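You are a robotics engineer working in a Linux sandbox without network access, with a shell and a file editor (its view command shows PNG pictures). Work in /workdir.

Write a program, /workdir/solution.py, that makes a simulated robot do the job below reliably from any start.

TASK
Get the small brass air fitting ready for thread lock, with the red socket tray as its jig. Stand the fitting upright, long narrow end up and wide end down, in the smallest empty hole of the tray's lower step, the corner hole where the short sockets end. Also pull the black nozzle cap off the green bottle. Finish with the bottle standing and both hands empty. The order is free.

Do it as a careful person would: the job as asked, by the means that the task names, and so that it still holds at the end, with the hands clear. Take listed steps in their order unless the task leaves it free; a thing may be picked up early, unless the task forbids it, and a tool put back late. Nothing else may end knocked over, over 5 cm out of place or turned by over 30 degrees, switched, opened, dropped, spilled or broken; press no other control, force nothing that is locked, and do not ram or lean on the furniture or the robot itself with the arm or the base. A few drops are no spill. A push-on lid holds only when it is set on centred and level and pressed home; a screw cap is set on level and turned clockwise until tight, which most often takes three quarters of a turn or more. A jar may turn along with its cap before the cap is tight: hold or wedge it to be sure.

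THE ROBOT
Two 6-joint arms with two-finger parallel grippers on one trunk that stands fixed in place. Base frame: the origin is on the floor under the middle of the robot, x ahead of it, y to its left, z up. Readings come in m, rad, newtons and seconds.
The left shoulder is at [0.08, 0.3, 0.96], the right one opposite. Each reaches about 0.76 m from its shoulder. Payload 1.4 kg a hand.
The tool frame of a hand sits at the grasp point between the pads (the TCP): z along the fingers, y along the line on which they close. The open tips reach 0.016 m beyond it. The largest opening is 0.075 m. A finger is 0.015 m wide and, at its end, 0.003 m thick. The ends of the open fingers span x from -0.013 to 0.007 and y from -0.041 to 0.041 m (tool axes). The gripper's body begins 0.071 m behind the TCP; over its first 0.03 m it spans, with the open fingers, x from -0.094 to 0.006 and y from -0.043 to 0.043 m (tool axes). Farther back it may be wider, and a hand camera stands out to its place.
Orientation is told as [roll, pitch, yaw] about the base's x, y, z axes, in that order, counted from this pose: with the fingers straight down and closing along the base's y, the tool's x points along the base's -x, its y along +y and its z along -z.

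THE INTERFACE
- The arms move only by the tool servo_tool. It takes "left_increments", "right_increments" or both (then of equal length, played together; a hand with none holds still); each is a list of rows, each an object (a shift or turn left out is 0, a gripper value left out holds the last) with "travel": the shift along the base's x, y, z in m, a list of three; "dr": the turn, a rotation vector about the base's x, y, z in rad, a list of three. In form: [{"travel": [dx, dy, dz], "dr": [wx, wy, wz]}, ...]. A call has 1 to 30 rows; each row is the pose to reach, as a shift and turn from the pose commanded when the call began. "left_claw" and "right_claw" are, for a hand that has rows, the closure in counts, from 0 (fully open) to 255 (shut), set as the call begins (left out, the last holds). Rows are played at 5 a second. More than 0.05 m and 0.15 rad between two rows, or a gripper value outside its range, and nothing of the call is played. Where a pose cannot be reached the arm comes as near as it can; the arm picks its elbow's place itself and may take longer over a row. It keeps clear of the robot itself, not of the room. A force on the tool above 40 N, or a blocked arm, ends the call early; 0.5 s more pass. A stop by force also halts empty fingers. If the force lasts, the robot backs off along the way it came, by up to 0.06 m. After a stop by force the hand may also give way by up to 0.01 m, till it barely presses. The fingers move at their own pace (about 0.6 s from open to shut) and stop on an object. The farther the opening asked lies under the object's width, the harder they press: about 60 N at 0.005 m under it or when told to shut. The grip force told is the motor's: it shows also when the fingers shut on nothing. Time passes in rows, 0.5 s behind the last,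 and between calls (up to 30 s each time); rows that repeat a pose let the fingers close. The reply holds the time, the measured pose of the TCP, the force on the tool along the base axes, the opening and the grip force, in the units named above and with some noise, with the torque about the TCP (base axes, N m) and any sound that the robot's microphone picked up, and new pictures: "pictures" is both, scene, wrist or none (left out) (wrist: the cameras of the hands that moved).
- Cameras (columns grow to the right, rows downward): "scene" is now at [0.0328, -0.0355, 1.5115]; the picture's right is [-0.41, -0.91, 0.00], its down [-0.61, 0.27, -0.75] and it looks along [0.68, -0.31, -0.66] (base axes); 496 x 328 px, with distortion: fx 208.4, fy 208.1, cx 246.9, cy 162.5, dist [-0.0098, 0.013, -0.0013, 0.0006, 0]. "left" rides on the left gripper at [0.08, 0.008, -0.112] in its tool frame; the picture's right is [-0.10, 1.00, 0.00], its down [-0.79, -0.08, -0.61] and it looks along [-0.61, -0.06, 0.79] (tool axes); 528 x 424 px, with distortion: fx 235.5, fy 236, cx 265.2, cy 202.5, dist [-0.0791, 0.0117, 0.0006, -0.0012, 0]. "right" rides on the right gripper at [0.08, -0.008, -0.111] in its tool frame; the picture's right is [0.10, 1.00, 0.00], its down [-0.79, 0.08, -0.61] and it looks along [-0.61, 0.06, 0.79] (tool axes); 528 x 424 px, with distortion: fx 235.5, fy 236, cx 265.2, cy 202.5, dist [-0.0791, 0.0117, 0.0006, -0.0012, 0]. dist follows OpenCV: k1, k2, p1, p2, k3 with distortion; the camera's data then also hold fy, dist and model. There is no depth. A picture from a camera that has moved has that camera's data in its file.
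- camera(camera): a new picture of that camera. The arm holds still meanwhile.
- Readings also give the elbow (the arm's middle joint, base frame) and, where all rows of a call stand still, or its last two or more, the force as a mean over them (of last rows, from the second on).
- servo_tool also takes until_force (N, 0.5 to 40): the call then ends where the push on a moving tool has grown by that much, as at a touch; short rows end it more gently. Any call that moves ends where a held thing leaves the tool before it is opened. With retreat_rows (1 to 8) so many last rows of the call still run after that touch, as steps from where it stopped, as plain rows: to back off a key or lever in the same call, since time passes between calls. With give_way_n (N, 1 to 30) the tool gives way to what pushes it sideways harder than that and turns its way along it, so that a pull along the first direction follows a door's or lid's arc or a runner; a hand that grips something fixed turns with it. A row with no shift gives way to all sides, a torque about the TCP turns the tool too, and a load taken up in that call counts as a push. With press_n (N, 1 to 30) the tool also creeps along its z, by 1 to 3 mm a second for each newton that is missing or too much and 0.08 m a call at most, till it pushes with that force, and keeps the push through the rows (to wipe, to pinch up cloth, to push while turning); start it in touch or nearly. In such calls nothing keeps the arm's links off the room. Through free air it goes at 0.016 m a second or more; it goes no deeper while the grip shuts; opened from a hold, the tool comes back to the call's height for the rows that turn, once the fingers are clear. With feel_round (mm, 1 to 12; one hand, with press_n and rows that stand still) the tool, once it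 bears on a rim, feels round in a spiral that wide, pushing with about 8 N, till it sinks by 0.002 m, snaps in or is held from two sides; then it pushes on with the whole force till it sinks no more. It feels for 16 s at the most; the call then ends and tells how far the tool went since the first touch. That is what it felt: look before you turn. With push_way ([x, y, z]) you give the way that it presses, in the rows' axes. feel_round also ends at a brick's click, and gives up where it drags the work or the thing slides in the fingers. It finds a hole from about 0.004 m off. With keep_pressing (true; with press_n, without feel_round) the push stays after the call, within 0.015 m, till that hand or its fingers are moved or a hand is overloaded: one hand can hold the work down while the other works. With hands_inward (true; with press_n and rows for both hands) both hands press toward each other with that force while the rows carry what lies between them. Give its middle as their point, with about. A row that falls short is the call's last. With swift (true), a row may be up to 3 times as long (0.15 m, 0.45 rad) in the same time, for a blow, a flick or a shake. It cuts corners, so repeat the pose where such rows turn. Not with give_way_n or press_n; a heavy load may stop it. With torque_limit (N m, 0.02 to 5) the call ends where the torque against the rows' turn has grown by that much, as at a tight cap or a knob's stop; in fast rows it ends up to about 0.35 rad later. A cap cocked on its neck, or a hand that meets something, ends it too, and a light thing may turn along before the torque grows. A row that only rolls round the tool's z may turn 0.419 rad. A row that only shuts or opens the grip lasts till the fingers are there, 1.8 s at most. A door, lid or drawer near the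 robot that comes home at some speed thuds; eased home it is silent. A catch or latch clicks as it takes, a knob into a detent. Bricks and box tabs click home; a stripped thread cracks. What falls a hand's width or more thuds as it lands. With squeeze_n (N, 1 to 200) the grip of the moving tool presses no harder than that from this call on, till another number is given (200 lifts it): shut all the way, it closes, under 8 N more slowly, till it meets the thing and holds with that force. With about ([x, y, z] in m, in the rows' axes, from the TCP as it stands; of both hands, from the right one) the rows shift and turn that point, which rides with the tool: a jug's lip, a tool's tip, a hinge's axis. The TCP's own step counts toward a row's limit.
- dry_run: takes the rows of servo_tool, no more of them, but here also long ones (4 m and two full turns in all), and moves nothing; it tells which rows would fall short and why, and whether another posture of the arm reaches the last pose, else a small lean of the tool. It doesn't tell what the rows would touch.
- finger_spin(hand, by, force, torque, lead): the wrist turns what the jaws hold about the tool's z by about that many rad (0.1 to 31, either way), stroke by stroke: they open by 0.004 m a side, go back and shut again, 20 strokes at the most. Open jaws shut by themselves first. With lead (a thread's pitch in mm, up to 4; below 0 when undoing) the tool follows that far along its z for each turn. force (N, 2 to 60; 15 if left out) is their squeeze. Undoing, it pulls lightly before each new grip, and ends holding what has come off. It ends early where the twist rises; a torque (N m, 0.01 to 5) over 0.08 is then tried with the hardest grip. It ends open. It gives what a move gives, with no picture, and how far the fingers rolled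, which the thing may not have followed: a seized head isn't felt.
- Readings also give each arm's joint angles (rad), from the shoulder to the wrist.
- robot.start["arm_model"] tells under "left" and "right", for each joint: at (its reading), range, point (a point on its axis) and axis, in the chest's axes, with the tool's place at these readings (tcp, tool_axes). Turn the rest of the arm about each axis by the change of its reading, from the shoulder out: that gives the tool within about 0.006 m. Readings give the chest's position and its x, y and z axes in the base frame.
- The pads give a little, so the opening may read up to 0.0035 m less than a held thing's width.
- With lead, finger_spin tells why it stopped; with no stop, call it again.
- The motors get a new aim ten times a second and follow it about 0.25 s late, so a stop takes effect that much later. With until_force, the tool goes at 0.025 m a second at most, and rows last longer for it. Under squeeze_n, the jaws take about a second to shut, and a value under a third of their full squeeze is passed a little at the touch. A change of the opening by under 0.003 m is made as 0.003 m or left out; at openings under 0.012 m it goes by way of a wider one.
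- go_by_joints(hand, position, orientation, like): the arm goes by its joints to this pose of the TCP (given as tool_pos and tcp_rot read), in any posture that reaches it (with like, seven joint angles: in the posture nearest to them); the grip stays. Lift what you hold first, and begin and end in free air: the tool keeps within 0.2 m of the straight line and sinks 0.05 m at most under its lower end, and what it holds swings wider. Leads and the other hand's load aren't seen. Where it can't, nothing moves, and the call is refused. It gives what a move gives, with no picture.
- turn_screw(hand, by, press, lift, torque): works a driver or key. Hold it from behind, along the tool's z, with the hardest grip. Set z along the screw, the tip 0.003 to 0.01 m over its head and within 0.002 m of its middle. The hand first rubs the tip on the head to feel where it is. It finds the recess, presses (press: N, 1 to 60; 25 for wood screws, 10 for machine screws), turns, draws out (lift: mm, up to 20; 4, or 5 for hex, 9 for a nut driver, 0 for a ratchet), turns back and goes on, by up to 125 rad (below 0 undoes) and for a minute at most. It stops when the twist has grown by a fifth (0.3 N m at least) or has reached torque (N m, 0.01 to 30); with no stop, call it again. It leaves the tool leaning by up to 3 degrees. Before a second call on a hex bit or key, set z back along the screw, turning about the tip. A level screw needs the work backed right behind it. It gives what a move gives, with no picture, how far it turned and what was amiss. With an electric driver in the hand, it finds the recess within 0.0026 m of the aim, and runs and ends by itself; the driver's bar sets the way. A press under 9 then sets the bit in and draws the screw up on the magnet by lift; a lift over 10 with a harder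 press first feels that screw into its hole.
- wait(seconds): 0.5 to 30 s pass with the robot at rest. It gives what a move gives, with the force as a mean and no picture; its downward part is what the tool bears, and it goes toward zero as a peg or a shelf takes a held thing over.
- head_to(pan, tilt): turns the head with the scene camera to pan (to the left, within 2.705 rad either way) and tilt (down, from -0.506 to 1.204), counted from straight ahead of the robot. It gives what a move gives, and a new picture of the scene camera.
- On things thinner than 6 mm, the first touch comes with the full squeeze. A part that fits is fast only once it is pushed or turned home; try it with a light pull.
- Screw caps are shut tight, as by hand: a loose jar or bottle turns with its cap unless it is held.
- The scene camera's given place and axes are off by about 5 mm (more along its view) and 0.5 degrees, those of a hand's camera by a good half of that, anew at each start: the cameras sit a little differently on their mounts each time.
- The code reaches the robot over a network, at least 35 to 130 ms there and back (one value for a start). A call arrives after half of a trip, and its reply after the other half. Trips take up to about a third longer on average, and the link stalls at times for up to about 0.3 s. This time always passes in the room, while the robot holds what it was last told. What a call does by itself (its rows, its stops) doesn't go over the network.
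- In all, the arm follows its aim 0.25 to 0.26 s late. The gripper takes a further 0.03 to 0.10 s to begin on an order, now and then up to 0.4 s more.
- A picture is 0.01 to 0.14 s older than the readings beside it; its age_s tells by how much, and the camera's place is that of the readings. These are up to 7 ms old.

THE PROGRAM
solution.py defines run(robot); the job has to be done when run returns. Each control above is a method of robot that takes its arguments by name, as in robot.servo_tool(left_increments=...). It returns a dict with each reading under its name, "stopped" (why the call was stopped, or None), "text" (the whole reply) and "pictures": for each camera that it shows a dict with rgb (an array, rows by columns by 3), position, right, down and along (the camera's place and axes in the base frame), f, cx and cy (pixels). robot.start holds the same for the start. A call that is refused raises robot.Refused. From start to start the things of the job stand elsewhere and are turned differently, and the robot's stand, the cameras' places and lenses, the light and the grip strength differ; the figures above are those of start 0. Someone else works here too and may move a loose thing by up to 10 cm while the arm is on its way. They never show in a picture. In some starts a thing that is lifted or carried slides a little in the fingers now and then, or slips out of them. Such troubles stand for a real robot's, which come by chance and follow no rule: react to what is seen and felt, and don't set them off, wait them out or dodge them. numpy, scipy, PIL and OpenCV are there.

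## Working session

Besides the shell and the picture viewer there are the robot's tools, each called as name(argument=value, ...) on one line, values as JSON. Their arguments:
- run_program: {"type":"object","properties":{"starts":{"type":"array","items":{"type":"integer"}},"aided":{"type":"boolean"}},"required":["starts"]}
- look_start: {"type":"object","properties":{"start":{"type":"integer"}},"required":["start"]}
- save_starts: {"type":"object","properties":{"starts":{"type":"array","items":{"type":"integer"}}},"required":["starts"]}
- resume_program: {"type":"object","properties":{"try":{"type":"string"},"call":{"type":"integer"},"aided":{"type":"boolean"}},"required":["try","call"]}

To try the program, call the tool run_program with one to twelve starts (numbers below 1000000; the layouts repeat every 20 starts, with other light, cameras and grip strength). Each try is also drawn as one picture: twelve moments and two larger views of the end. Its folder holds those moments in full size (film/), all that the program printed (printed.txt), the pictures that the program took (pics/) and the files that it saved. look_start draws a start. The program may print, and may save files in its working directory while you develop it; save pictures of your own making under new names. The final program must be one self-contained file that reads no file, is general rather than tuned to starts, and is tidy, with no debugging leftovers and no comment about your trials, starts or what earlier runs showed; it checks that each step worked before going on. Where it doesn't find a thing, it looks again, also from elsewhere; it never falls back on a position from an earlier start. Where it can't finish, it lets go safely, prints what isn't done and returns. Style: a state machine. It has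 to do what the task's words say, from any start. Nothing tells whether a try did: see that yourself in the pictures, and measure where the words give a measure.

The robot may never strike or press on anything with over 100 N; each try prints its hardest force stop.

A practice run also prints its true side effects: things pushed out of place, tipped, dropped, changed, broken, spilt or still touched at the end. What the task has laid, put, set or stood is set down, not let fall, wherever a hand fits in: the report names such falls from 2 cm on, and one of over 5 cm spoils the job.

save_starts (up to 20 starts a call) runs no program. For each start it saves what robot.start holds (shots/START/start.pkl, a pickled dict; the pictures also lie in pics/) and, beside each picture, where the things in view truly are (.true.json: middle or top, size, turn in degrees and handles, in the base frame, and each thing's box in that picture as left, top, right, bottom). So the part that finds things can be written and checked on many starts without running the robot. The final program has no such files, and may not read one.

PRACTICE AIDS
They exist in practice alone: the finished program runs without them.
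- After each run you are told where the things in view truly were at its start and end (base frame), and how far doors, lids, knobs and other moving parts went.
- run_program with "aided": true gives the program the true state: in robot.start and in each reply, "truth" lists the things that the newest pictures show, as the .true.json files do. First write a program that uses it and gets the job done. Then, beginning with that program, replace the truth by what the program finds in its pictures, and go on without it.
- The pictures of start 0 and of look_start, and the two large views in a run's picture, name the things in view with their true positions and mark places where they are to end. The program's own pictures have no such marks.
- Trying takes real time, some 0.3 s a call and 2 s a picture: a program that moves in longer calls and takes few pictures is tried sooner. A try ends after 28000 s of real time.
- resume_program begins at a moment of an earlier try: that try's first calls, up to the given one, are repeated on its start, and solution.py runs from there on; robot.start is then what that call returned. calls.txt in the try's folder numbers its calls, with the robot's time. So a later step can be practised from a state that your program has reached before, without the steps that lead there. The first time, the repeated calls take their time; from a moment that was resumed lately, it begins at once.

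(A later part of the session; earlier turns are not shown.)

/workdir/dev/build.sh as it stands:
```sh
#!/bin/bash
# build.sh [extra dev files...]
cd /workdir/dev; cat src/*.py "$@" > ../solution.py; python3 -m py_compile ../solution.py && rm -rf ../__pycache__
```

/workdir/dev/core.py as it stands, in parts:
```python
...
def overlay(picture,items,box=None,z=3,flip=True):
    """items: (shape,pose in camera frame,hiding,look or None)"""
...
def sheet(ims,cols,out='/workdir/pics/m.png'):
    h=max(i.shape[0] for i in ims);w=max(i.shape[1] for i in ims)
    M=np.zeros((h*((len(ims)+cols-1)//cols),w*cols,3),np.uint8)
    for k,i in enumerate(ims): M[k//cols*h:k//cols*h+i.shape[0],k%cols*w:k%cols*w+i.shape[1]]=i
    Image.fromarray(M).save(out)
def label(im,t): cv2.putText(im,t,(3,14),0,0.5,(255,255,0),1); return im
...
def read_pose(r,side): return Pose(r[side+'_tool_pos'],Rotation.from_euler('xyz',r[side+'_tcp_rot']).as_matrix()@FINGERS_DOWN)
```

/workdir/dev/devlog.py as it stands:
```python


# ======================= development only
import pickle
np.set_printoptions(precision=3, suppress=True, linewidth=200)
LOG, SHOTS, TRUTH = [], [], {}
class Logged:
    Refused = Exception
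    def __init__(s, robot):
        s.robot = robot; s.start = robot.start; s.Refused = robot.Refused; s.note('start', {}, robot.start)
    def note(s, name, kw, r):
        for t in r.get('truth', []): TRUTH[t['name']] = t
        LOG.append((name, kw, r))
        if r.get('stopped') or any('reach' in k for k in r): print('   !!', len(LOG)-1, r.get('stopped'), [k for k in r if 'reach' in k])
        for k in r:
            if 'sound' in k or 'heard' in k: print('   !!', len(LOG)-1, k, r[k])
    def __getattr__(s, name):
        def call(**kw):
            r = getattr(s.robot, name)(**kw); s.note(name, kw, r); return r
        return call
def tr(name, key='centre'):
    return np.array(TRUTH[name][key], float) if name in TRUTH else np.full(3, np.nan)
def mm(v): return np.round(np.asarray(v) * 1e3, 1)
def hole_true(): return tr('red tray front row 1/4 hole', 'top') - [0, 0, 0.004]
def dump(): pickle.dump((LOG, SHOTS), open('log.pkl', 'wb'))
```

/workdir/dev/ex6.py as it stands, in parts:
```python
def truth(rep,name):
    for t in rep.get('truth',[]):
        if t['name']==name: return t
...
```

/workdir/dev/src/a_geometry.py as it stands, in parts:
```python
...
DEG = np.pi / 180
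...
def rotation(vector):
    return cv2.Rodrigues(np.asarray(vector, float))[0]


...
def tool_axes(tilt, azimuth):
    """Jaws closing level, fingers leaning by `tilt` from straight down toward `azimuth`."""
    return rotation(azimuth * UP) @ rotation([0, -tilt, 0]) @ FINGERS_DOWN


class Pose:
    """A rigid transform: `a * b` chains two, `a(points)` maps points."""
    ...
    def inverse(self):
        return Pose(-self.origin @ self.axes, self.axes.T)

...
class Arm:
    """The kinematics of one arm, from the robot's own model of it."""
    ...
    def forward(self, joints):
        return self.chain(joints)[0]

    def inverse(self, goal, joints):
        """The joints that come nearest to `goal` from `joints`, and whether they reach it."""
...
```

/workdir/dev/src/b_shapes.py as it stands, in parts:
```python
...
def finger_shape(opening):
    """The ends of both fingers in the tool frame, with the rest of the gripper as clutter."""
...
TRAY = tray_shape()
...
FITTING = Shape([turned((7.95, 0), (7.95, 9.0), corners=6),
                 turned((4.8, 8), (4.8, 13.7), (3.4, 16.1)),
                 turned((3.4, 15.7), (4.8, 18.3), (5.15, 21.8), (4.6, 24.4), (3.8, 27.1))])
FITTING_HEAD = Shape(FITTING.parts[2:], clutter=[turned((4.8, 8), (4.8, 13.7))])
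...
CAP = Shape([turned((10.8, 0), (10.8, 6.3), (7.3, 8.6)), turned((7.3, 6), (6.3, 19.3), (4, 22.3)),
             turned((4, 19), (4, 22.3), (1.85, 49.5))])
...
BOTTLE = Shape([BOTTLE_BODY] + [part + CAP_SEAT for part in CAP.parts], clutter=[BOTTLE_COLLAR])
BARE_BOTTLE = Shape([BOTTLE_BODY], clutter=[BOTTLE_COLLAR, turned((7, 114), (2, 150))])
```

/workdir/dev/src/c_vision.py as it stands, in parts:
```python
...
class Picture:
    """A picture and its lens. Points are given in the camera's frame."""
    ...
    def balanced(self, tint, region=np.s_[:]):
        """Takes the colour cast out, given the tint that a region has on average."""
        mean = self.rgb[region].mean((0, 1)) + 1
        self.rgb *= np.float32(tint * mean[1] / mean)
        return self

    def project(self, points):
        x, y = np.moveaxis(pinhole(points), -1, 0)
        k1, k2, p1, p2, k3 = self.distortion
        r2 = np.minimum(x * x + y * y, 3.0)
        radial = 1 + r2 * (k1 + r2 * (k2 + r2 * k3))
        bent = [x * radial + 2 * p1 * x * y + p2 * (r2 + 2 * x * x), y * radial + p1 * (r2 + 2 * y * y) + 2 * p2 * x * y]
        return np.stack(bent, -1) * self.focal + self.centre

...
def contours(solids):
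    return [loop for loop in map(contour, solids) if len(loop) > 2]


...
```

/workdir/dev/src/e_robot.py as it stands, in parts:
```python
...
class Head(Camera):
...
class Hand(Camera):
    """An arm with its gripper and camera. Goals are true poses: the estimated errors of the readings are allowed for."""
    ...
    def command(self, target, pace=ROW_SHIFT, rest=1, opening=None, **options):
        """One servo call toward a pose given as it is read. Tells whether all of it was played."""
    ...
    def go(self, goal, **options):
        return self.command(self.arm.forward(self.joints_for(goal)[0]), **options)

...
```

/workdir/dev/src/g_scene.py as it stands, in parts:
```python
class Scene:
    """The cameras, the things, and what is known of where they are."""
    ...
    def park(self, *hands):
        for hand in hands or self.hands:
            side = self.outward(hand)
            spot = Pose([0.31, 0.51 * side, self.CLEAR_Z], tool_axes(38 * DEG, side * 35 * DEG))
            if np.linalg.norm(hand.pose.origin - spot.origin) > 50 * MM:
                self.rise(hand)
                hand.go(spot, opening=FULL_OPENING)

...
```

```bash
cd /workdir; for s in 0 1 2 3 4 5 7 8 9 12 13; do echo "== $s $(grep 'plan tilt' runs/011_start$s/trace.txt)"; sed -n '/GRIP_FITTING/,/FIND_BOTTLE/p' runs/011_start$s/trace.txt | grep ' fitting' | awk '{k=$1; a[k]=$0; if(!(k in seen)){seen[k]=1; o[++n]=k}} END{for(i=1;i<=n;i++) print a[o[i]]}' | sed -E 's/ r fitting//; s/ u[0-9.]+ b-?[0-9.]+//; s/ +/ /g; s/ w .*//; s/\[ /[/g; s/ n[0-9]+//' | awk 'NR==1 || NR>=3' | head -8; done; cat dev/shapefit.py
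```

```text
== 0   plan tilt 37 pick -4 place 5
 17 ok s0.99 est [-70.5 -159.1 13.5] err [-0.5 -0.1 0.5] tilt 0.0/0
 21 ok s0.95 est [-74.1 -159.6 28.6] err [-0.1 -0.6 -0.4] tilt 2.1/1 inhand [0.2 0.2 10.8]
 23 ok s0.83 est [-34.4 -4.1 44.3] err [0.6 -0.1 -0.7] tilt 0.3/2 inhand [0.4 0.3 10.5]
 25 ok s0.93 est [-1.2 3.4 43.7] err [1.8 0.4 -1.3] tilt 0.6/2 inhand [0.6 0.1 10.5]
 34 ok s0.78 est [-0.5 0.6 32.5] err [1.5 0.6 -1.5] tilt 0.3/2 inhand [0.7 0.2 10.6]
 37 ok s0.83 est [0.1 -0.1 32.4] err [1.1 -0.1 -1.6] tilt 0.6/2 inhand [0.8 0.2 10.6]
 47 ok s1.00 est [-0.8 0.5 17.4] err [1.2 0.5 0.4] tilt 0.1/0
== 1   plan tilt 45 pick 12 place 6
 20 ok s0.92 est [-135. -138.2 13.5] err [-1. -1.2 0.5] tilt 0.0/0
 24 ok s0.86 est [-137.9 -138.8 26.3] err [0.1 -0.8 0.3] tilt 1.8/1 inhand [-0.4 -0. 11.8]
 26 ok s0.69 est [-33. -6. 40.7] err [-0. -0. -1.3] tilt 0.4/2 inhand [0.8 0. 11.7]
 28 ok s0.80 est [-2. 4.1 44.6] err [1. 0.1 -1.4] tilt 0.8/2 inhand [0.8 0.2 11.3]
 35 ok s0.70 est [-0.6 -0.2 35.2] err [0.4 -0.2 -0.8] tilt 7.7/2 inhand [-0.2 0. 11.1]
 44 ok s0.57 est [0.7 -1.2 28.1] err [-1.3 0.8 -0.9] tilt 3.1/2 inhand [1.3 0. 11. ]
 53 ok s0.64 est [0.8 1. 30.6] err [-0.2 -1. -1.4] tilt 1.3/3 inhand [0.9 0. 10.4]
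 62 ok s0.66 est [-1.6 -0. 28.7] err [-0.6 -0. -1.3] tilt 1.7/4 inhand [2.2 0.1 9.7]
== 2   plan tilt 41 pick -9 place 6
 17 ok s0.91 est [-130.6 -196.5 13.5] err [0.4 -0.5 0.5] tilt 0.0/0
 21 ok s0.78 est [-133.4 -196.5 28.7] err [0.6 -0.5 -0.3] tilt 1.7/1 inhand [-2.3 0. 10.5]
 23 ok s0.52 est [-38. -3.7 42.2] err [-1. 0.3 -0.8] tilt 5.2/1 inhand [-2.2 0. 10.2]
 25 ok s0.53 est [-1.1 3.3 41.6] err [1.9 0.3 -1.4] tilt 6.5/6 inhand [-1.4 0. 11.5]
 34 ok s0.51 est [-0.1 1.1 34.3] err [2.9 1.1 -1.7] tilt 6.6/4 inhand [-2.9 -0.1 11.8]
 43 NO s0.43 est [-1.4 -1.5 34.5] err [3.6 1.5 -1.5] tilt 5.2/3 inhand [-2.8 -0.1 11.8]
 49 ok s0.46 est [-3.3 -0.9 34.1] err [1.7 1.1 -0.9] tilt 7.3/2 inhand [-1.2 -0. 9.8]
 58 NO s0.43 est [-1.4 -1.3 34.6] err [1.6 0.7 -1.4] tilt 6.1/3 inhand [-1.1 0. 9.8]
== 3   plan tilt 35 pick 16 place 5
 24 ok s0.87 est [-56.3 -34.7 13.5] err [-0.3 0.3 0.5] tilt 0.0/0
 28 ok s0.88 est [-55.5 -34.6 31.8] err [-0.5 0.4 -0.2] tilt 0.2/0 inhand [-1.8 0. 10.1]
 30 ok s0.94 est [-35.5 -4.5 42.1] err [0.5 0.5 -0.9] tilt 1.0/0 inhand [-1.7 0.1 10. ]
 32 ok s0.76 est [-2.2 3.4 42.6] err [-0.2 0.4 -0.4] tilt 0.7/0 inhand [-1.6 0.1 9.9]
 37 ok s0.80 est [-0.3 0. 34. ] err [-0.3 0. -1. ] tilt 0.2/0 inhand [-1.4 0.1 10. ]
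 40 ok s0.74 est [-0.3 -0.8 31.6] err [-0.3 0.2 -0.4] tilt 0.8/1 inhand [-1.3 0.1 10. ]
 43 ok s0.73 est [0.3 -0.3 27.1] err [0.3 0.7 -0.9] tilt 1.6/1 inhand [-1.6 0. 10.6]
 51 ok s1.00 est [0.7 -0.4 17.6] err [-0.3 0.6 0.6] tilt 0.1/0
== 4   plan tilt 48 pick 29 place 6
 24 ok s0.86 est [-56.3 -74.9 13.5] err [-0.3 -0.9 0.5] tilt 0.0/0
 33 ok s0.82 est [-56.1 -75.1 13.6] err [-0.1 -0.1 -0.4] tilt 0.1/0 inhand [-0.4 0.6 10.9]
 35 ok s0.84 est [-57.7 -76.6 25. ] err [0.3 -1.6 0. ] tilt 2.2/2 inhand [-0.6 0.4 11.3]
 37 ok s0.74 est [-34.6 -1.7 43.3] err [-0.6 0.3 -0.7] tilt 6.0/1 inhand [-0.3 0.5 11.2]
 39 ok s0.77 est [-3.8 3.8 43.4] err [1.2 0.8 -1.6] tilt 2.6/6 inhand [0.2 0.5 11.2]
 48 ok s0.70 est [-1.1 -0.3 35.2] err [-0.1 1.7 -1.8] tilt 7.0/5 inhand [1.2 0.4 10.2]
 51 ok s0.78 est [-2. -1.1 31.3] err [1. 0.9 -1.7] tilt 2.9/3 inhand [0.8 0.4 10.3]
 54 ok s0.67 est [-0.8 -2.8 31.4] err [-0.8 3.2 -0.6] tilt 2.0/3 inhand [0. 0.4 10.6]
== 5   plan tilt 39 pick -8 place 5
 18 ok s1.00 est [-89.1 -193.9 13.5] err [-0.1 -0.9 0.5] tilt 0.0/0
 22 ok s0.91 est [-89.1 -193.8 13.5] err [-0.1 -0.8 0.5] tilt 0.3/0 inhand [-0.8 0.1 10.5]
 24 ok s0.86 est [-91.4 -193.7 26.7] err [-0.4 -0.7 -0.3] tilt 1.4/1 inhand [-0.8 -0. 10.6]
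 26 ok s0.67 est [-34.6 -3.8 43.6] err [0.4 0.2 -1.4] tilt 0.9/1 inhand [-0.2 -0.3 11.2]
 28 ok s0.72 est [-1.5 4.7 43.4] err [0.5 -0.3 -1.6] tilt 2.4/1 inhand [0. -0.3 11.2]
 36 ok s0.62 est [1.4 -0.8 31.3] err [2.4 0.2 -2.7] tilt 10.1/2 inhand [-0.1 -0.4 12.2]
 45 ok s0.72 est [-2.3 0.8 34.1] err [2.7 -0.2 -2.9] tilt 11.1/3 inhand [0.5 -0.3 12.8]
 54 ok s0.76 est [-2.6 -0.5 34.2] err [3.4 0.5 -3.8] tilt 7.8/4 inhand [-0.1 -0.2 13.4]
== 7   plan tilt 48 pick 27 place 5
 24 ok s0.82 est [-51.1 -70.9 13.5] err [-1.1 0.1 0.5] tilt 0.0/0
 35 ok s0.74 est [-51.2 -70.8 13.5] err [-1.2 0.2 0.5] tilt 0.0/0
 37 ok s0.72 est [-51.2 -70.8 13.5] err [-1.2 0.2 -0.5] tilt 0.2/0 inhand [-1.3 -0.2 10.9]
 39 ok s0.72 est [-55. -71.9 24. ] err [-2. 0.1 -0. ] tilt 2.4/2 inhand [-1.5 0.1 10.8]
 41 ok s0.73 est [-34.1 -4.5 44.6] err [-1.1 0.5 -0.4] tilt 3.6/0 inhand [-1.1 0.1 11.4]
 43 ok s0.65 est [-0.6 4.7 41.6] err [1.4 0.7 -1.4] tilt 10.1/3 inhand [-1.1 -0.2 12.2]
 46 ok s0.76 est [-1. -0.7 32.4] err [2. 0.3 -1.6] tilt 6.2/2 inhand [-1.1 -0.1 12.4]
 49 ok s0.51 est [-3.1 -2.1 29.4] err [-0.1 0.9 -1.6] tilt 3.1/2 inhand [-0.9 -0.1 12. ]
== 8   plan tilt 40 pick 17 place 5
 17 ok s0.84 est [-58.4 -15. 13.5] err [-0.4 0. 0.5] tilt 0.0/0
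 21 ok s0.71 est [-61.6 -15.7 29.6] err [-0.6 0.3 0.6] tilt 0.8/1 inhand [-0.9 0.2 10.1]
 23 ok s0.73 est [-36.1 -4.4 43.9] err [-0.1 0.6 -0.1] tilt 0.4/0 inhand [-0.8 0.2 10.1]
 25 ok s0.78 est [-0.5 5. 43.3] err [0.5 0. -1.7] tilt 1.0/0 inhand [-0.6 0.4 9.9]
 34 ok s0.58 est [-0.2 0.2 33.8] err [0.8 1.2 -1.2] tilt 3.7/1 inhand [-0.2 0.5 10.3]
 43 ok s0.58 est [-0.3 -0.1 30.4] err [0.7 0.9 -1.6] tilt 4.8/1 inhand [-0.2 0.6 10.3]
 50 ok s0.65 est [-0.9 -1.9 33.5] err [1.1 1.1 -1.5] tilt 5.3/2 inhand [0. 0.5 10. ]
 52 ok s0.65 est [-1.8 0.6 34.3] err [1.2 0.6 -1.7] tilt 4.4/2 inhand [-0. 0.5 10. ]
== 9   plan tilt 35 pick 5 place 5
 18 ok s0.99 est [-56.3 -80.9 13.5] err [-0.3 0.1 0.5] tilt 0.0/0
 22 ok s0.94 est [-58.9 -81. 27.4] err [-0.9 0. 0.4] tilt 1.2/1 inhand [-1.3 -0. 11.5]
 24 ok s0.95 est [-35.2 -4.1 43.3] err [0.8 -0.1 -0.7] tilt 0.6/0 inhand [-1.1 -0. 11.4]
 26 ok s0.82 est [-2.3 3.7 42.8] err [0.7 0.7 -1.2] tilt 0.7/0 inhand [-0.9 -0.1 11.1]
 32 ok s0.71 est [-0.8 0.4 33.7] err [0.2 0.4 -1.3] tilt 0.5/1 inhand [-0.8 -0.1 11.1]
 40 ok s0.76 est [-0. -0.7 33.3] err [-0. 0.3 -1.7] tilt 2.7/1 inhand [0. -0.1 10.9]
 47 ok s0.62 est [-0.6 -1.4 33.8] err [-0.6 0.6 -1.2] tilt 4.2/2 inhand [0.4 -0.2 10.4]
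 49 ok s0.63 est [-1.4 -0.9 33.9] err [-0.4 0.1 -1.1] tilt 7.5/1 inhand [0.9 -0.2 9.9]
== 12   plan tilt 52 pick 15 place 6
 19 ok s0.91 est [-102.7 -39.7 13.5] err [-1.7 0.3 0.5] tilt 0.0/0
 23 ok s0.80 est [-102.5 -40.4 13.5] err [-1.5 -0.4 0.5] tilt 0.8/0 inhand [-0.6 0.3 11. ]
 25 ok s0.63 est [-106.8 -41.5 21.6] err [-1.8 -0.5 -0.4] tilt 5.4/2 inhand [-0.4 0.2 11. ]
 27 ok s0.59 est [-32.8 -5.2 44.6] err [-0.8 0.8 -0.4] tilt 7.7/4 inhand [-0. 0.3 11. ]
 29 ok s0.61 est [-2. 2.9 43.3] err [-0. -0.1 -0.7] tilt 2.4/3 inhand [0.9 0.5 10.4]
 38 ok s0.69 est [-1.8 -0.7 35.1] err [-1.8 0.3 -0.9] tilt 1.7/4 inhand [1.4 0.5 9.2]
 47 ok s0.60 est [0.1 -1.6 34.6] err [-1.9 1.4 -1.4] tilt 0.2/4 inhand [1.6 0.4 9.3]
 54 ok s0.56 est [-0.9 -1.6 34.8] err [-2.9 0.4 -1.2] tilt 4.1/4 inhand [1.9 0.4 8.4]
== 13   plan tilt 49 pick 2 place 5
 23 ok s0.84 est [-125.4 -97.6 13.5] err [-1.4 0.4 0.5] tilt 0.0/0
 27 ok s0.77 est [-127.1 -96.6 25.6] err [-2.1 1.4 0.6] tilt 2.2/1 inhand [0.1 0. 11.4]
 29 ok s0.51 est [-33.6 -5.6 43.1] err [-0.6 0.4 -0.9] tilt 3.0/1 inhand [0.7 -0.1 11.4]
 31 ok s0.67 est [0.1 1.9 44.8] err [1.1 -0.1 -1.2] tilt 5.3/2 inhand [-0.9 -0.1 11.6]
 40 ok s0.56 est [1.7 -1.1 30.4] err [-0.3 0.9 -0.6] tilt 9.3/2 inhand [-0.6 0.1 12.2]
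 49 ok s0.61 est [2.7 0.8 29.6] err [1.7 0.8 -1.4] tilt 4.6/3 inhand [-0.9 0.2 12.6]
 58 ok s0.52 est [0.9 1.4 30. ] err [1.9 -0.6 -1. ] tilt 5.3/2 inhand [-1.2 0.3 12.9]
 67 ok s0.47 est [0.4 1. 27.9] err [2.4 0. -2.1] tilt 6.7/2 inhand [-0.9 0.4 13.9]
from core import *
import sys
what=sys.argv[1]
def sdist(pic,parts,pin):
    d=[]
    for part in parts:
        c=pinhole(part[hull(part)]); a=unit(np.roll(c,-1,0)-c); o=pin[:,None]-c
        d.append((o[...,0]*a[:,1]-o[...,1]*a[:,0]).max(1))
    return np.min(d,0)*pic.focal[0]
def undist(pic,px):
    K=np.array([[pic.focal[0],0,pic.centre[0]],[0,pic.focal[1],pic.centre[1]],[0,0,1]])
    return cv2.undistortPointsIter(px[:,None].astype(float),K,np.array(pic.distortion),None,None,(3,30,1e-9))[:,0]
def slabe(e,*profile):
    angle = np.linspace(0, 2 * np.pi, 28, endpoint=False)
    x, y = (np.sign(v) * np.abs(v) ** e for v in (np.cos(angle), np.sin(angle)))
    return np.vstack([np.c_[a * x, b * y, np.full(len(angle), z)] for a, b, z in profile]) * MM
if what=='fit':
    z0=np.array([7.5,8.3,4.5,13,3.5,15.3,4.5,17.5,4.9,21,4.6,24.5,3.9,27.]); look=brass_look; col=5
    def shape(z): return Shape([turned((z[0],0),(z[0],z[1]),corners=6),turned((z[2],8),(z[2],z[3]),(z[4],z[5]+.2)),turned((z[4],z[5]-.2),(z[6],z[7]),(z[8],z[9]),(z[10],z[11]),(z[12],z[13]))])
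    sz=np.array([1,1,.5,.5,.5,.5,.5,.3,.5,.3,.5,.3,.5,1])
else:
    z0=np.array([.55,27.5,14.5,88,24,13.5,96,12,10,102,12.3,106,114,11,121,7.2,123,6.8,134,4,136,2.1,164,25,12]); look=bottle_look; col=7
    def shape(z): return Shape([slabe(z[0],(z[23],z[24],0),(z[1],z[2],4),(z[1],z[2],z[3]),(z[4],z[5],z[6]),(z[7],z[8],z[9])),turned((z[13],z[12]),(z[13],z[14]),(z[15],z[16])),turned((z[15],z[14]),(z[17],z[18]),(z[19],z[20])),turned((z[19],z[18]),(z[19],z[20]),(z[21],z[22]))],clutter=[turned((13.5,105),(13.5,114))])
    sz=np.r_[.2,np.full(24,2.)]
D=[]
for ri,run in enumerate(sys.argv[2:]):
    d=pickle.load(open(f'off_{run}.pkl','rb')); last=d[-1]
    for e in d:
        k,pic,eye,hid,hole,fp,tp,bp=e
        rel=last[6].inverse()*last[col]   # thing in the final tray frame
        rel=Pose(rotation(15*DEG*UP)@(last[col].origin-last[6].origin),rotation(15*DEG*UP)@last[col].axes)
        pose=eye*tp*rel
        if pic.shows(pose(shape(z0).middle),-30) and np.linalg.norm(pose.origin)<(0.22 if what=='fit' else 0.36): D.append((pic,pose,[eye(x) for x in hid],2*ri+(k=='left'),ri))
print(len(D)); nr=len(sys.argv[2:])
z=z0.copy(); S=np.zeros((len(D),2)); B=np.full(2*nr,0.2); Y=np.zeros(nr)
def posed(i,S,Y):
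    p=D[i][1]; return Pose(p.origin+np.r_[S[i],0]*MM,p.axes@rotation(Y[D[i][4]]*DEG*UP))
for it,reach in enumerate((7,5,3,2.5,2,2)):
    E=[]
    for i,(pic,pose,hid,c,ri) in enumerate(D):
        P,N=outline(pic,shape(z),posed(i,S,Y),hid,1.5); px=pic.project(P)
        if len(P)<5: E.append(np.zeros((0,2))); continue
        off,ok=find_edges(*look(pic.rgb),px,N,reach); E.append(undist(pic,(px+N*off[:,None])[ok]) if ok.any() else np.zeros((0,2)))
    def unpack(x): return x[:len(z)],x[len(z):len(z)+S.size].reshape(-1,2),x[-3*nr:-nr],x[-nr:]
    def res(x):
        zz,SS,BB,YY=unpack(x); sh=shape(zz)
        return np.concatenate([sdist(D[i][0],map(posed(i,SS,YY),sh.parts),E[i])-BB[D[i][3]] for i in range(len(D)) if len(E[i])]+[(zz-z0)/sz*.5,SS.ravel()/1.0*.5,(BB-.2)/.3*.5,YY/10*.5])
    x=np.r_[z,S.ravel(),B,Y]
    for _ in range(2):
        r=res(x);J=np.array([(res(x+1e-2*e)-r)/1e-2 for e in np.eye(len(x))]).T; w=1/(1+(r/(reach/4))**2); w[-len(x):]=1
        x=x-np.linalg.solve(J.T@(J*w[:,None]),J.T@(w*r))
    z,S,B,Y=unpack(x); print(z.round(2),B.round(2),Y.round(1),'mad',np.median(abs(r)).round(3))
print(S.round(1).T)
ims=[]
for i,(pic,pose,hid,c,ri) in enumerate(D):
    p=posed(i,S,Y); c=pic.project(p(shape(z).middle)); w,hh,zm={'fit':(30,45,4),'bot':(70,130,2)}[what]
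    ims.append(overlay(pic,[(shape(z),p,hid,look)],(c[0]-w,c[1]-hh,c[0]+w,c[1]+hh),zm))
sheet(ims[:14] if what=='fit' else ims[-12:],7 if what=='fit' else 6,f'/workdir/pics/{what}.png')
```

```bash
cd /workdir/dev; cat > sh.py <<'E'
from core import *
import sys
def load(run): return pickle.load(open(f'/workdir/runs/{run}/log.pkl','rb'))
def pic_of(LOG,s):
    p=Picture(LOG[s['call']][2]['pictures'][s['side']])
    return p.balanced(Head.ROOM_TINT) if s['side']=='scene' else p.balanced(Hand.GRIPPER_TINT,Hand.GRIPPER_IN_PICTURE)
def last_shots(SHOTS):
    d={}
    for s in SHOTS: d[s['call']]=s
    return d
def poses(s): return {k:Pose(*s[k]) for k in ('tray','fitting','bottle','cap','hand') if k in s}
def hid_of(s):
    P=poses(s)
    if 'hand' not in P: return []
    fs=finger_shape(s['opening']); return contours([P['hand'](p) for p in fs.parts+fs.clutter])
def tile(LOG,s,centre,w,h,z,draw=('fitting','bottle','tray','cap','hand'),tag=''):
    pic=pic_of(LOG,s); P=poses(s); hid=hid_of(s); items=[]
    for k,sh,lk in (('tray',TRAY,red_look),('fitting',FITTING_HEAD if s['shapes']['fitting'] else FITTING,brass_look),('bottle',BARE_BOTTLE if s['shapes']['bottle'] else BOTTLE,bottle_look),('cap',CAP,bottle_look)):
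        if k in P and k in draw: items.append((sh,P[k],hid,lk))
    if 'hand' in P and 'hand' in draw: items.append((finger_shape(s['opening']),P['hand'],[],dark_look))
    c=pic.centre if centre not in P else pic.project(P[centre]({'fitting':[0,0,.013],'bottle':[0,0,.08],'cap':[0,0,.025]}.get(centre,[0,0,0])))
    return label(overlay(pic,items,(c[0]-w,c[1]-h,c[0]+w,c[1]+h),z,flip=s['side']!='scene'),f"{tag} {s['call']} {s['tag']}")
if __name__=='__main__':
    # sh.py centre w h zoom cols draw run:call,call ...
    centre,w,h,z,cols,draw=sys.argv[1],int(sys.argv[2]),int(sys.argv[3]),float(sys.argv[4]),int(sys.argv[5]),sys.argv[6]
    draw=[k for k in ('fitting','bottle','tray','cap','hand') if k[0] in draw]; ims=[]
    for a in sys.argv[7:]:
        run,calls=a.split(':'); LOG,SHOTS=load(run); L=last_shots(SHOTS)
        for c in calls.split(','): ims.append(tile(LOG,L[int(c)],centre,w,h,z,draw,run.split('start')[1]))
    sheet(ims,cols)
E
python3 sh.py fitting 26 36 5 6 f 011_start2:17,21,23 011_start6:18,24,32 011_start7:24,39,43 011_start13:23,27,29 011_start12:19,25,38 011_start5:18,26,36
```

```text
(no output)
```

View /workdir/pics/m.png

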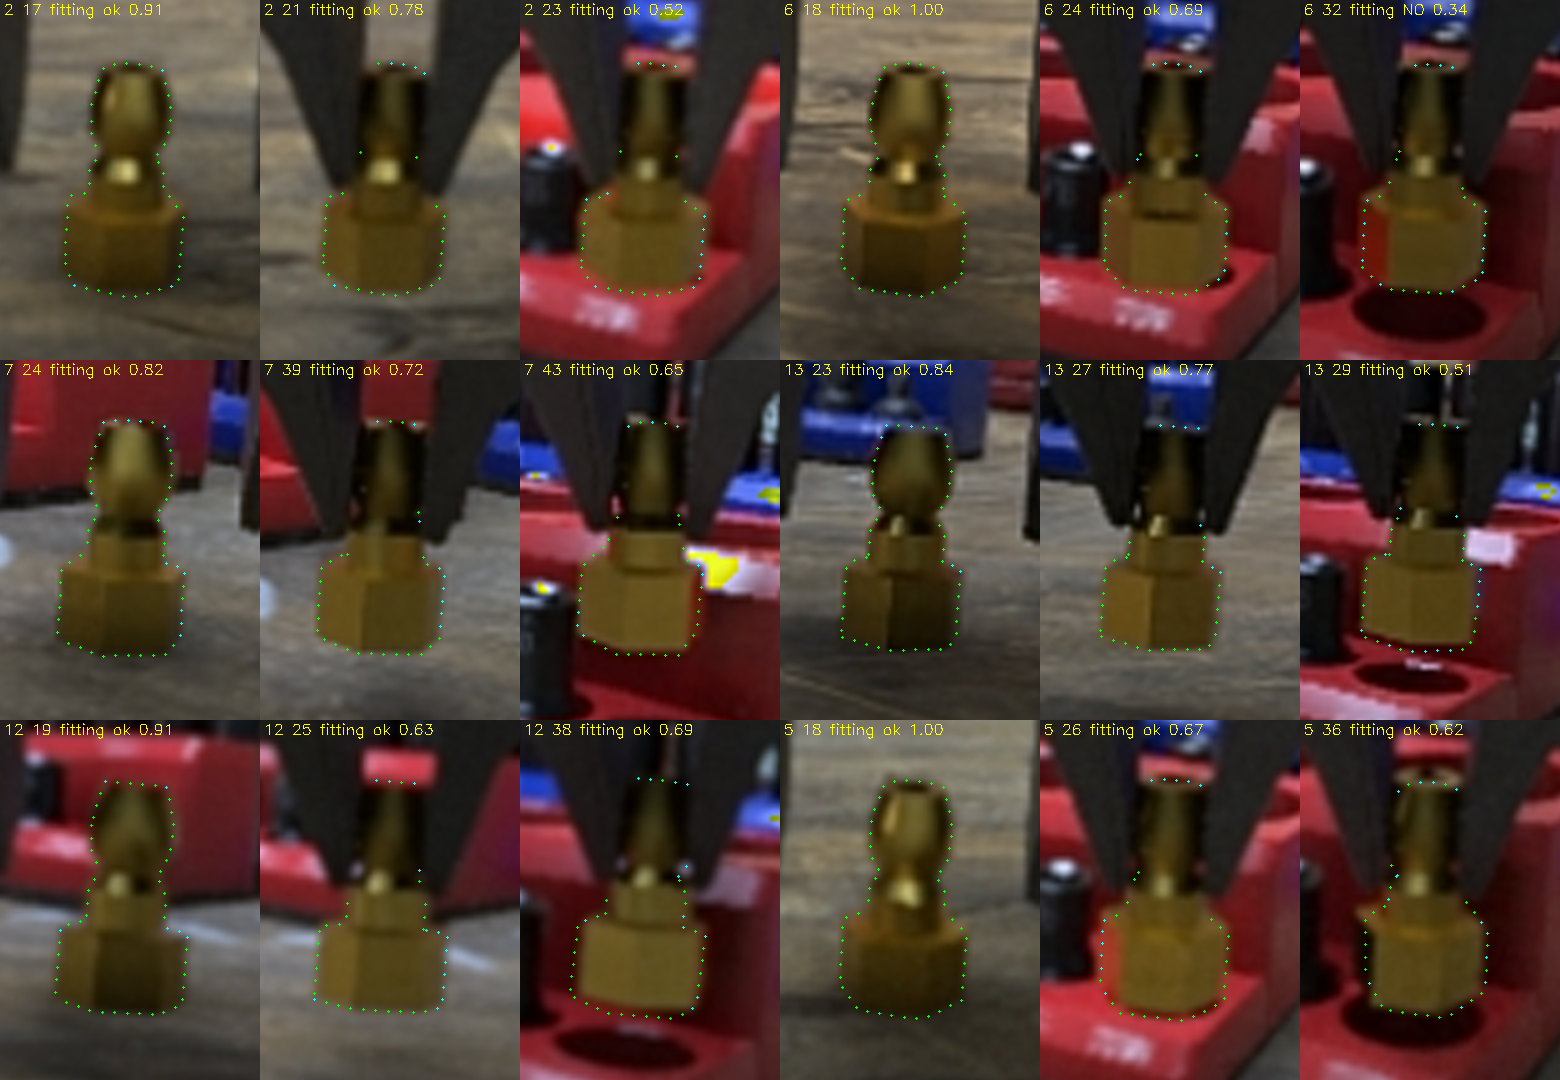

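```bash
cd /workdir/dev; cat > mv.py <<'E'
from sh import *
# mv.py run side from to : per call motion
run,side,a,b=sys.argv[1],sys.argv[2],int(sys.argv[3]),int(sys.argv[4]); name=sys.argv[5] if len(sys.argv)>5 else 'brass air fitting'
LOG,SHOTS=load(run); st=LOG[0][2]; arm=Arm(st,side); arm.low[2]=0.05; cmd=read_pose(st,side); hole=None
for i,(n,kw,r) in enumerate(LOG):
    h=truth(r,'red tray front row 1/4 hole')
    if h: hole=np.array(h['top'])-[0,0,0.004]
    if side+'_increments' not in kw: continue
    row=kw[side+'_increments'][-1]; cmd=Pose(cmd.origin+row['travel'],rotation(row.get('dr',[0,0,0]))@cmd.axes)
    rp=read_pose(r,side)
    if r.get('stopped') or any('out of reach' in k for k in r): cmd=rp
    q=np.array(r[side+'_joint angles'])[Arm.JOINTS]; qc,ok=arm.inverse(cmd,q); t=truth(r,name) if r.get('pictures') else None
    if a<=i<=b: print(i,len(kw[side+'_increments']),'mv',np.round(np.array(row['travel'])*1e3,1),'pos',np.round(rp.origin*1e3,1),'lead',np.round((cmd.origin-rp.origin)*1e3,1),np.round((qc-q)*1e3).astype(int),'q',q.round(2) if i in(a,b) or r.get('stopped') else '','F',r[side+'_wrist_force'],'w',r[side+'_opening'],(np.round((np.array(t['centre'])-hole)*1e3),t['tilt']) if t else '')
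E
python3 mv.py 011_start12 right 80 92; python3 mv.py 011_start13 right 29 80 | cut -c1-170;  for s in 3 9 13; do python3 - <<E
from sh import *
LOG,S=load('011_start$s')
print([(i,t['centre'],t['tilt']) for i,(n,k,r) in enumerate(LOG) for t in r.get('truth',[]) if t['name']=='nozzle cap' and r.get('pictures')][-3:])
E
done
```

```text
82 21 mv [143.9 532.5  -3.2] pos [ 456.8   12.6 1097.7] lead [-1.7  2.5 -3.3] [ 6  3  6 -3 -5 -3] q  F [-4.4, -3.2, -3.9] w 0.0749 
83 1 mv [0. 0. 0.] pos [ 456.8   12.6 1097.7] lead [-1.7  2.5 -3.3] [ 6  3  6 -3 -5 -3] q  F [-4.8, -2.1, -3.8] w 0.0749 
88 7 mv [  33.   -25.5 -183.7] pos [487.5  -5.4 931.1] lead [0. 0. 0.] [ 0  4 -8  6  0 -2] q [ 0.43  0.99  0.64  1.3   0.81 -1.  ] F [4.2, 0.9, 0.7] w 0.0749 
89 9 mv [26.7 52.3 88.9] pos [ 516.4   48.6 1015.7] lead [-2.2 -1.7  4.3] [ -6  -2  -7  12 -28  -6] q  F [6.8, 1.7, 1.2] w 0.0749 
90 1 mv [0. 0. 0.] pos [ 516.4   48.6 1015.7] lead [-2.2 -1.7  4.3] [ -6  -2  -7  12 -28  -6] q  F [6.7, 1.7, 0.6] w 0.0749 (array([-1.,  1., 17.]), 0)
91 7 mv [  0.5  45.1 -22.1] pos [ 514.2   90.7 1005.4] lead [ 0.6  1.3 -7.6] [ -1  21  -7  -8 -14   1] q  F [-5.9, -3.1, 0.0] w 0.0749 
92 1 mv [0. 0. 0.] pos [ 514.2   90.7 1005.4] lead [ 0.6  1.3 -7.6] [ -1  21  -7  -8 -14   1] q [ 0.49  0.75  1.17  0.19  0.52 -0.56] F [-4.7, -2.9, -0.9] w 0.0749 (array([-1.,  1., 17.]), 0)
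29 1 mv [0. 0. 0.] pos [ 644.9 -177.3  962.1] lead [ 0.9  1.5 -3.3] [  3  13 -14   8   2   0] q [0.25 0.69 1.2  0.36 1.73 0.04] F [-7.1, -2.1, -1.4] w 0.009 (array([-33.,
30 6 mv [33.2  4.9  1. ] pos [ 678.1 -170.7  963.5] lead [ 0.9 -0.2 -3.7] [  0  22 -32  21   1   0] q  F [-8.7, -1.7, -2.0] w 0.009 
31 1 mv [0. 0. 0.] pos [ 678.2 -170.7  963.6] lead [ 0.8 -0.2 -3.8] [  0  22 -32  21   1   0] q  F [-7.9, -1.4, -2.3] w 0.009 (array([-1.,  2., 46.]), 2)
32 1 mv [ 0.8 -1.5 -8. ] pos [ 681.  -171.7  959.2] lead [-1.2 -0.7 -7.3] [  2   1  23 -14   9   0] q  F [3.8, 1.1, 1.9] w 0.009 
33 1 mv [-1.6 -0.6 -5.3] pos [ 677.6 -172.2  944.2] lead [ 0.6 -0.8  2.4] [  2  -7   7 -10  10   1] q  F [-2.6, -1.1, -0.6] w 0.009 
34 1 mv [2.7 0.3 8.2] pos [ 679.3 -172.2  950.6] lead [ 1.6 -0.4  4.2] [  0  -9  12 -16   7   0] q  F [-0.5, -0.5, -1.9] w 0.009 
35 1 mv [0.1 0.6 1. ] pos [ 679.4 -172.3  950.6] lead [1.6 0.2 5.2] [  3 -11  15 -20   6   1] q  F [-3.4, -0.5, -1.6] w 0.009 
36 1 mv [ 0.  -0.   0.5] pos [ 680.4 -171.4  948.3] lead [ 0.6 -0.7  8. ] [  0 -10  -3  -1   6   2] q  F [14.7, 2.7, 2.0] w 0.009 
37 1 mv [-1.2 -0.5  1.8] pos [ 680.4 -171.9  948.2] lead [-0.6 -0.7  9.9] [  2 -13  -7   7   6   0] q  F [10.9, 3.0, 0.9] w 0.009 
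38 1 mv [-0.8 -0.1  1. ] pos [ 678.8 -172.5  947.5] lead [ 0.3 -0.2 11.6] [  2 -17  -7   3   5  -2] q  F [-1.4, 0.2, -1.6] w 0.009 
39 1 mv [1.1 0.6 0.8] pos [ 679.5 -171.9  950.3] lead [ 0.7 -0.2  9.6] [  1 -13  -6   1   2  -1] q  F [-2.9, -1.8, -1.6] w 0.009 
40 1 mv [0. 0. 0.] pos [ 679.6 -171.9  950.6] lead [ 0.6 -0.2  9.3] [  1 -13  -6   3   2  -1] q  F [3.6, 0.6, -0.6] w 0.009 (array([ 2., -2., 31.]), 2)
41 1 mv [ 1.   1.7 -0.3] pos [ 680.1 -171.2  949.5] lead [ 1.1  0.7 10.2] [  4 -13  -4  -4  10  -4] q  F [0.8, -0.6, -0.7] w 0.009 
42 1 mv [-0.2  0.9  0.9] pos [ 679.6 -170.8  949.1] lead [ 1.4  1.2 11.5] [  3 -14  -7  -3   9  -4] q  F [10.2, 2.2, 1.5] w 0.009 
43 1 mv [0.  0.7 0.8] pos [ 679.3 -170.2  949. ] lead [ 1.8  1.2 12.4] [  4 -19   3 -13   9  -5] q  F [10.9, 2.4, 0.8] w 0.009 
44 1 mv [ 0.4 -0.4  0.6] pos [ 679.  -170.2  949. ] lead [ 2.4  0.9 12.9] [  3  -9 -21   6   9  -4] q  F [5.2, 1.3, -0.2] w 0.009 
45 1 mv [ 0.2 -0.3  0.4] pos [ 679.  -170.3  949.1] lead [ 2.6  0.7 13.3] [  2 -16  -5  -9   6  -7] q  F [0.3, -0.5, -2.0] w 0.009 
46 1 mv [ 0.1 -0.1  0.1] pos [ 679.5 -170.8  950.9] lead [ 2.2  1.1 11.6] [  4  -6 -23   7   6  -6] q  F [13.0, 4.1, 1.1] w 0.009 
47 1 mv [-0.9  0.1 -1.8] pos [ 678.8 -170.1  949.8] lead [ 2.   0.5 10.9] [  2 -10 -11  -3   4  -6] q  F [5.9, 1.5, 1.0] w 0.009 
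48 1 mv [-0.1 -0.5 -0. ] pos [ 678.9 -170.5  949.9] lead [ 1.9  0.4 10.8] [  1 -17   4 -16   4  -6] q  F [7.6, 2.1, -0.3] w 0.009 
49 1 mv [0. 0. 0.] pos [ 678.9 -170.4  949.9] lead [ 1.9  0.3 10.8] [  1 -17   4 -16   4  -6] q  F [7.1, 2.3, 0.8] w 0.009 (array([ 1.,  0., 31.]), 3)
50 1 mv [-2.5 -0.7  0.1] pos [ 676.5 -170.8  948. ] lead [ 1.8  0.  12.8] [ -1 -13 -13   4  -2  -2] q  F [4.4, 0.5, -1.8] w 0.009 
51 1 mv [ 0.9 -0.3  1.9] pos [ 677.5 -170.2  950.9] lead [ 1.7 -0.9 11.9] [ -1 -11 -12   4  -1  -3] q  F [6.9, 2.0, 0.3] w 0.009 
52 1 mv [-0.3 -1.1 -1. ] pos [ 677.6 -171.   950.8] lead [ 1.3 -1.2 10.9] [ -1 -14  -4  -1  -2  -4] q  F [7.6, 3.0, -0.3] w 0.009 
53 1 mv [-0.2 -0.2 -0.5] pos [ 677.6 -170.9  950.7] lead [ 1.1 -1.5 10.5] [ -1 -15   1  -4  -1  -4] q  F [6.0, 2.0, 0.3] w 0.009 
54 1 mv [-0.1 -0.2 -0.2] pos [ 677.6 -171.3  950.6] lead [ 1.  -1.4 10.4] [ -1 -16   1  -5  -1  -4] q  F [4.1, 2.1, 0.3] w 0.009 
55 1 mv [-0.2  0.3 -0.3] pos [ 677.6 -171.4  950.8] lead [ 0.8 -0.9  9.9] [  0 -17   3  -7   2  -5] q  F [7.1, 2.2, 0.7] w 0.009 
56 1 mv [-0.1  0.4 -0.4] pos [ 677.6 -171.5  950.8] lead [ 0.6 -0.4  9.5] [  0 -17   5  -8   2  -5] q  F [6.2, 1.9, 1.0] w 0.009 
57 1 mv [-0.1  0.4 -0.2] pos [ 677.4 -171.5  950.6] lead [ 0.8 -0.   9.4] [  1 -16   5 -10   2  -6] q  F [11.1, 3.5, 1.9] w 0.009 
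58 1 mv [0. 0. 0.] pos [ 677.3 -171.4  950.4] lead [ 0.9 -0.1  9.6] [  1 -17   5 -10   0  -6] q  F [7.8, 2.0, 0.8] w 0.009 (array([-1.,  2., 31.]), 2)
59 1 mv [ 0.5 -1.5  0.2] pos [ 677.3 -171.6  950.1] lead [ 1.3 -1.4 10.1] [ -1 -18   7 -13   4  -3] q  F [3.9, 1.2, 0.6] w 0.009 
60 1 mv [ 0.3 -0.5  0.5] pos [ 677.5 -171.9  949.8] lead [ 1.4 -1.6 10.9] [ -2 -13  -7   1   3  -2] q  F [9.0, 3.8, 0.4] w 0.009 
61 1 mv [-0.2 -0.   0.4] pos [ 677.5 -171.9  949.6] lead [ 1.2 -1.6 11.5] [ -2 -16  -4  -1   1  -1] q  F [7.6, 1.9, 0.4] w 0.009 
62 1 mv [-0.1 -0.1  0.5] pos [ 676.8 -172.3  950.3] lead [ 1.7 -1.3 11.3] [ -1 -14  -8  -1   5  -1] q  F [2.3, 1.1, -0.8] w 0.0088 
63 1 mv [ 0.4  0.3 -0.6] pos [ 677.  -172.1  950.1] lead [ 2.  -1.3 10.9] [ -1 -13  -3  -7   2  -1] q  F [7.2, 1.9, 0.1] w 0.0088 
64 1 mv [ 0.2 -0.3  0.3] pos [ 678.  -172.2  950.5] lead [ 1.1 -1.4 10.7] [ -2 -17   1  -8   0  -2] q  F [1.9, 1.4, -0.1] w 0.0088 
65 1 mv [-1.1  0.3 -0.6] pos [ 677.2 -171.4  950.9] lead [ 0.9 -1.9  9.7] [ -2 -14  -2  -1  -1  -1] q  F [14.1, 3.8, 1.4] w 0.0088 
66 1 mv [ 0.2 -0.8 -0.3] pos [ 676.6 -173.   948.9] lead [ 1.7 -1.2 11.4] [ -3 -14  -6  -4   0  -1] q  F [9.0, 2.1, 0.4] w 0.0088 
67 1 mv [0. 0. 0.] pos [ 676.6 -172.9  948.8] lead [ 1.7 -1.3 11.5] [ -3 -14  -6  -4   0  -1] q  F [7.8, 2.3, 0.3] w 0.0088 (array([-2.,  1., 30.]), 2)
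68 1 mv [ 1.  -0.3 -7.4] pos [ 678.  -172.8  944.4] lead [ 1.3 -1.7  8.5] [ -2 -16  13 -18   2  -2] q  F [5.9, 3.0, 0.7] w 0.0088 
69 1 mv [-0.7 -0.2 -6. ] pos [ 677.2 -173.4  936.7] lead [ 1.4 -1.3 10.2] [ -2 -14  -1  -4   0  -3] q  F [11.7, 3.2, 2.1] w 0.0088 
70 2 mv [0.  0.  0.5] pos [ 677.2 -173.4  936.5] lead [ 1.4 -1.3 10.9] [ -2 -16  -3  -2   0  -3] q  F [5.0, 2.0, 0.4] w 0.0088 
71 2 mv [ -1.4   1.3 -10.9] pos [ 677.2 -172.7  935.6] lead [ 0.  -0.7  0.9] [-1  1 -5  4  2  2] q  F [4.5, 0.9, 1.1] w 0.0088 
72 5 mv [0. 0. 0.] pos [ 677.2 -172.7  935.5] lead [ 0.  -0.7  1. ] [ 0  1 -5  4  2  2] q  F [2.4, 1.9, 0.7] w 0.0168 
73 5 mv [-10.   -0.9  30. ] pos [ 667.  -174.3  953.3] lead [ 0.2  0.  13.2] [  2 -18 -10   6   4   4] q  F [-0.1, 0.0, -1.5] w 0.0168 
74 2 mv [ 0.  0. 15.] pos [ 667.9 -173.6  973.4] lead [-0.7 -0.7  8.1] [  0 -12  -5   6   4   4] q  F [-0.9, -0.7, -1.7] w 0.0298 
75 3 mv [ 0.9 -0.6 -5.8] pos [ 668.2 -172.2  985. ] lead [-0.  -2.7 -9.3] [ -5  20 -12  14  -5   7] q  F [-7.0, -1.6, -2.0] w 0.0298 
76 1 mv [0. 0. 0.] pos [ 668.2 -172.2  985. ] lead [-0.  -2.7 -9.3] [ -5  20 -12  14  -5   7] q  F [-7.5, -1.4, -1.2] w 0.0298 (array([-1.,  0., 17.]), 0)
77 5 mv [-46.1  -4.2  38.2] pos [ 623.5 -179.  1005.5] lead [-1.4 -0.2  8.4] [  0 -15  -2   6  -1   7] q  F [8.3, 0.4, 2.5] w 0.0298 
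78 6 mv [-66.1 -17.  -48.5] pos [ 556.4 -195.9  968.4] lead [-0.4 -0.3 -3. ] [ -1  25 -39  26  -3   4] q  F [-10.1, -2.6, -3.7] w 0.0298 
79 16 mv [-248.9 -318.   126.2] pos [ 309.6 -515.8 1086.4] lead [-2.5  1.6  5.2] [ -3 -13  -7  10  -5  -6] q  F [1.3, -0.3, -2.1] w 0.0747 
[(109, [0.45, -0.001, 1.086], 2), (112, [0.487, 0.134, 1.084], 3), (114, [0.49, 0.138, 0.943], 4)]
[(140, [0.488, 0.019, 1.094], 0), (143, [0.437, -0.11, 1.086], 1), (145, [0.435, -0.111, 0.943], 1)]
[(121, [0.545, 0.113, 1.096], 0), (124, [0.628, 0.232, 1.091], 1), (126, [0.632, 0.235, 0.943], 1)]
```

```bash
cd /workdir/dev
cat > ex9.py <<'E'
def run(robot):
    robot=Logged(robot); s=Scene(robot); s.park(s.right); h=s.right; D=[]
    for place,tilt in (([0.68,-0.40,0.96],50),([0.52,-0.40,0.96],35)):
        h.go(Pose(np.array(place)+[0,0,0.06],tool_axes(tilt*DEG,0))); h.go(Pose(place,tool_axes(tilt*DEG,0)))
        qc=h.arm.inverse(h.commanded,h.joints)[0]
        for j,step in ((0,1.5e-3),(1,-3.5e-3),(2,-4e-3),(3,-4e-3),(4,4e-3)):
            for sg,n in ((1,12),(-1,20),(1,8)):
                for k in range(n):
                    qc=qc+np.eye(6)[j]*step*sg
                    h.command(h.arm.forward(qc),rest=0); D.append((tilt,j,qc.copy(),h.joints.copy(),h.read_pose.origin,h.commanded.origin))
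        h.go(Pose(np.array(place)+[0,0,0.06],tool_axes(tilt*DEG,0)))
    pickle.dump(D,open('d.pkl','wb'))
E
./build.sh devlog.py ex9.py; cat plot.py
```

```text
import numpy as np,cv2
def plots(panels,out='/workdir/pics/m.png',cols=3,w=520,h=330):
    rows=(len(panels)+cols-1)//cols
    im=np.full((rows*h,cols*w,3),255,np.uint8)
    C=[(200,0,0),(0,0,220),(0,150,0),(150,0,150),(0,140,200),(90,90,90)]
    for k,(title,curves) in enumerate(panels):
        ox,oy=(k%cols)*w,(k//cols)*h
        xs=np.concatenate([c[0] for c in curves]);ys=np.concatenate([c[1] for c in curves])
        x0,x1,y0,y1=xs.min(),xs.max()+1e-9,ys.min(),ys.max()+1e-9
        f=lambda x,y:np.int32(np.c_[ox+55+(x-x0)/(x1-x0)*(w-70),oy+h-25-(y-y0)/(y1-y0)*(h-50)])
        for t in np.linspace(0,1,5):
            y=y0+t*(y1-y0);p=f(np.array([x0,x1]),np.array([y,y]));cv2.line(im,p[0],p[1],(220,220,220));cv2.putText(im,'%.3g'%y,(ox+2,p[0,1]),0,0.4,(0,0,0))
            x=x0+t*(x1-x0);p=f(np.array([x]),np.array([y0]));cv2.putText(im,'%.3g'%x,(p[0,0]-15,oy+h-8),0,0.4,(0,0,0))
        for i,c in enumerate(curves):
            p=f(np.asarray(c[0]),np.asarray(c[1]))
            if len(c)<3: cv2.polylines(im,[p],False,C[i%6])
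            for q in p: cv2.circle(im,q,2,C[i%6],-1)
        cv2.putText(im,title,(ox+60,oy+15),0,0.5,(0,0,0))
    cv2.imwrite(out,im)
```

run_program(starts=[13], aided=true)

```text
start 13: the program ran to its end; ended at 323 s after 409 calls; force stops 0; side effects: none; picture: runs/012_start13/film.png
truly, at the start (base frame, m): brass air fitting middle [0.563, -0.274, 0.913], turned -125.0 degrees; red tray front row 1/4 hole top [0.687, -0.176, 0.904], turned -105.0 degrees; thread lock bottle middle [0.547, 0.112, 0.975], turned -178.0 degrees; nozzle cap middle [0.547, 0.112, 1.039], turned -178.0 degrees; short socket middle [0.693, -0.156, 0.917], turned -111.0 degrees; short socket middle [0.699, -0.136, 0.917], turned -131.0 degrees; short socket middle [0.704, -0.116, 0.917], turned -107.0 degrees; grease brush middle [0.541, 0.672, 0.903], turned -82.0 degrees
truly, at the end (base frame, m): brass air fitting middle [0.563, -0.274, 0.913], turned -125.0 degrees; red tray front row 1/4 hole top [0.687, -0.176, 0.904], turned -105.0 degrees; thread lock bottle middle [0.547, 0.112, 0.975], turned -178.0 degrees; short socket middle [0.693, -0.156, 0.917], turned -111.0 degrees; nozzle cap middle [0.547, 0.112, 1.039], turned -178.0 degrees; short socket middle [0.699, -0.136, 0.917], turned -131.0 degrees; large drive adapter middle [0.793, -0.224, 0.922], turned -62.0 degrees; short socket middle [0.704, -0.116, 0.917], turned -107.0 degrees; short socket middle [0.801, -0.205, 0.917], turned -152.0 degrees; deep socket middle [0.833, -0.25, 0.935], turned 36.0 degrees; short socket middle [0.71, -0.095, 0.917], turned -139.0 degrees; short socket middle [0.806, -0.185, 0.917], turned 16.0 degrees; deep socket middle [0.841, -0.22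, 0.935], turned 110.0 degrees; short socket middle [0.812, -0.163, 0.917], turned 66.0 degrees; short socket middle [0.718, -0.074, 0.918], turned -35.0 degrees; deep socket middle [0.849, -0.191, 0.935], turned 73.0 degrees
truly, parts that move: tester hex turns from 0 (shut) to 60 (open) degrees: 0 at the start, 0 to 0 on the way, 0 at the end; red peak pointer turns from 0 (shut) to 62 (open) degrees: 0 at the start, 0 to 0 on the way, 0 at the end
```

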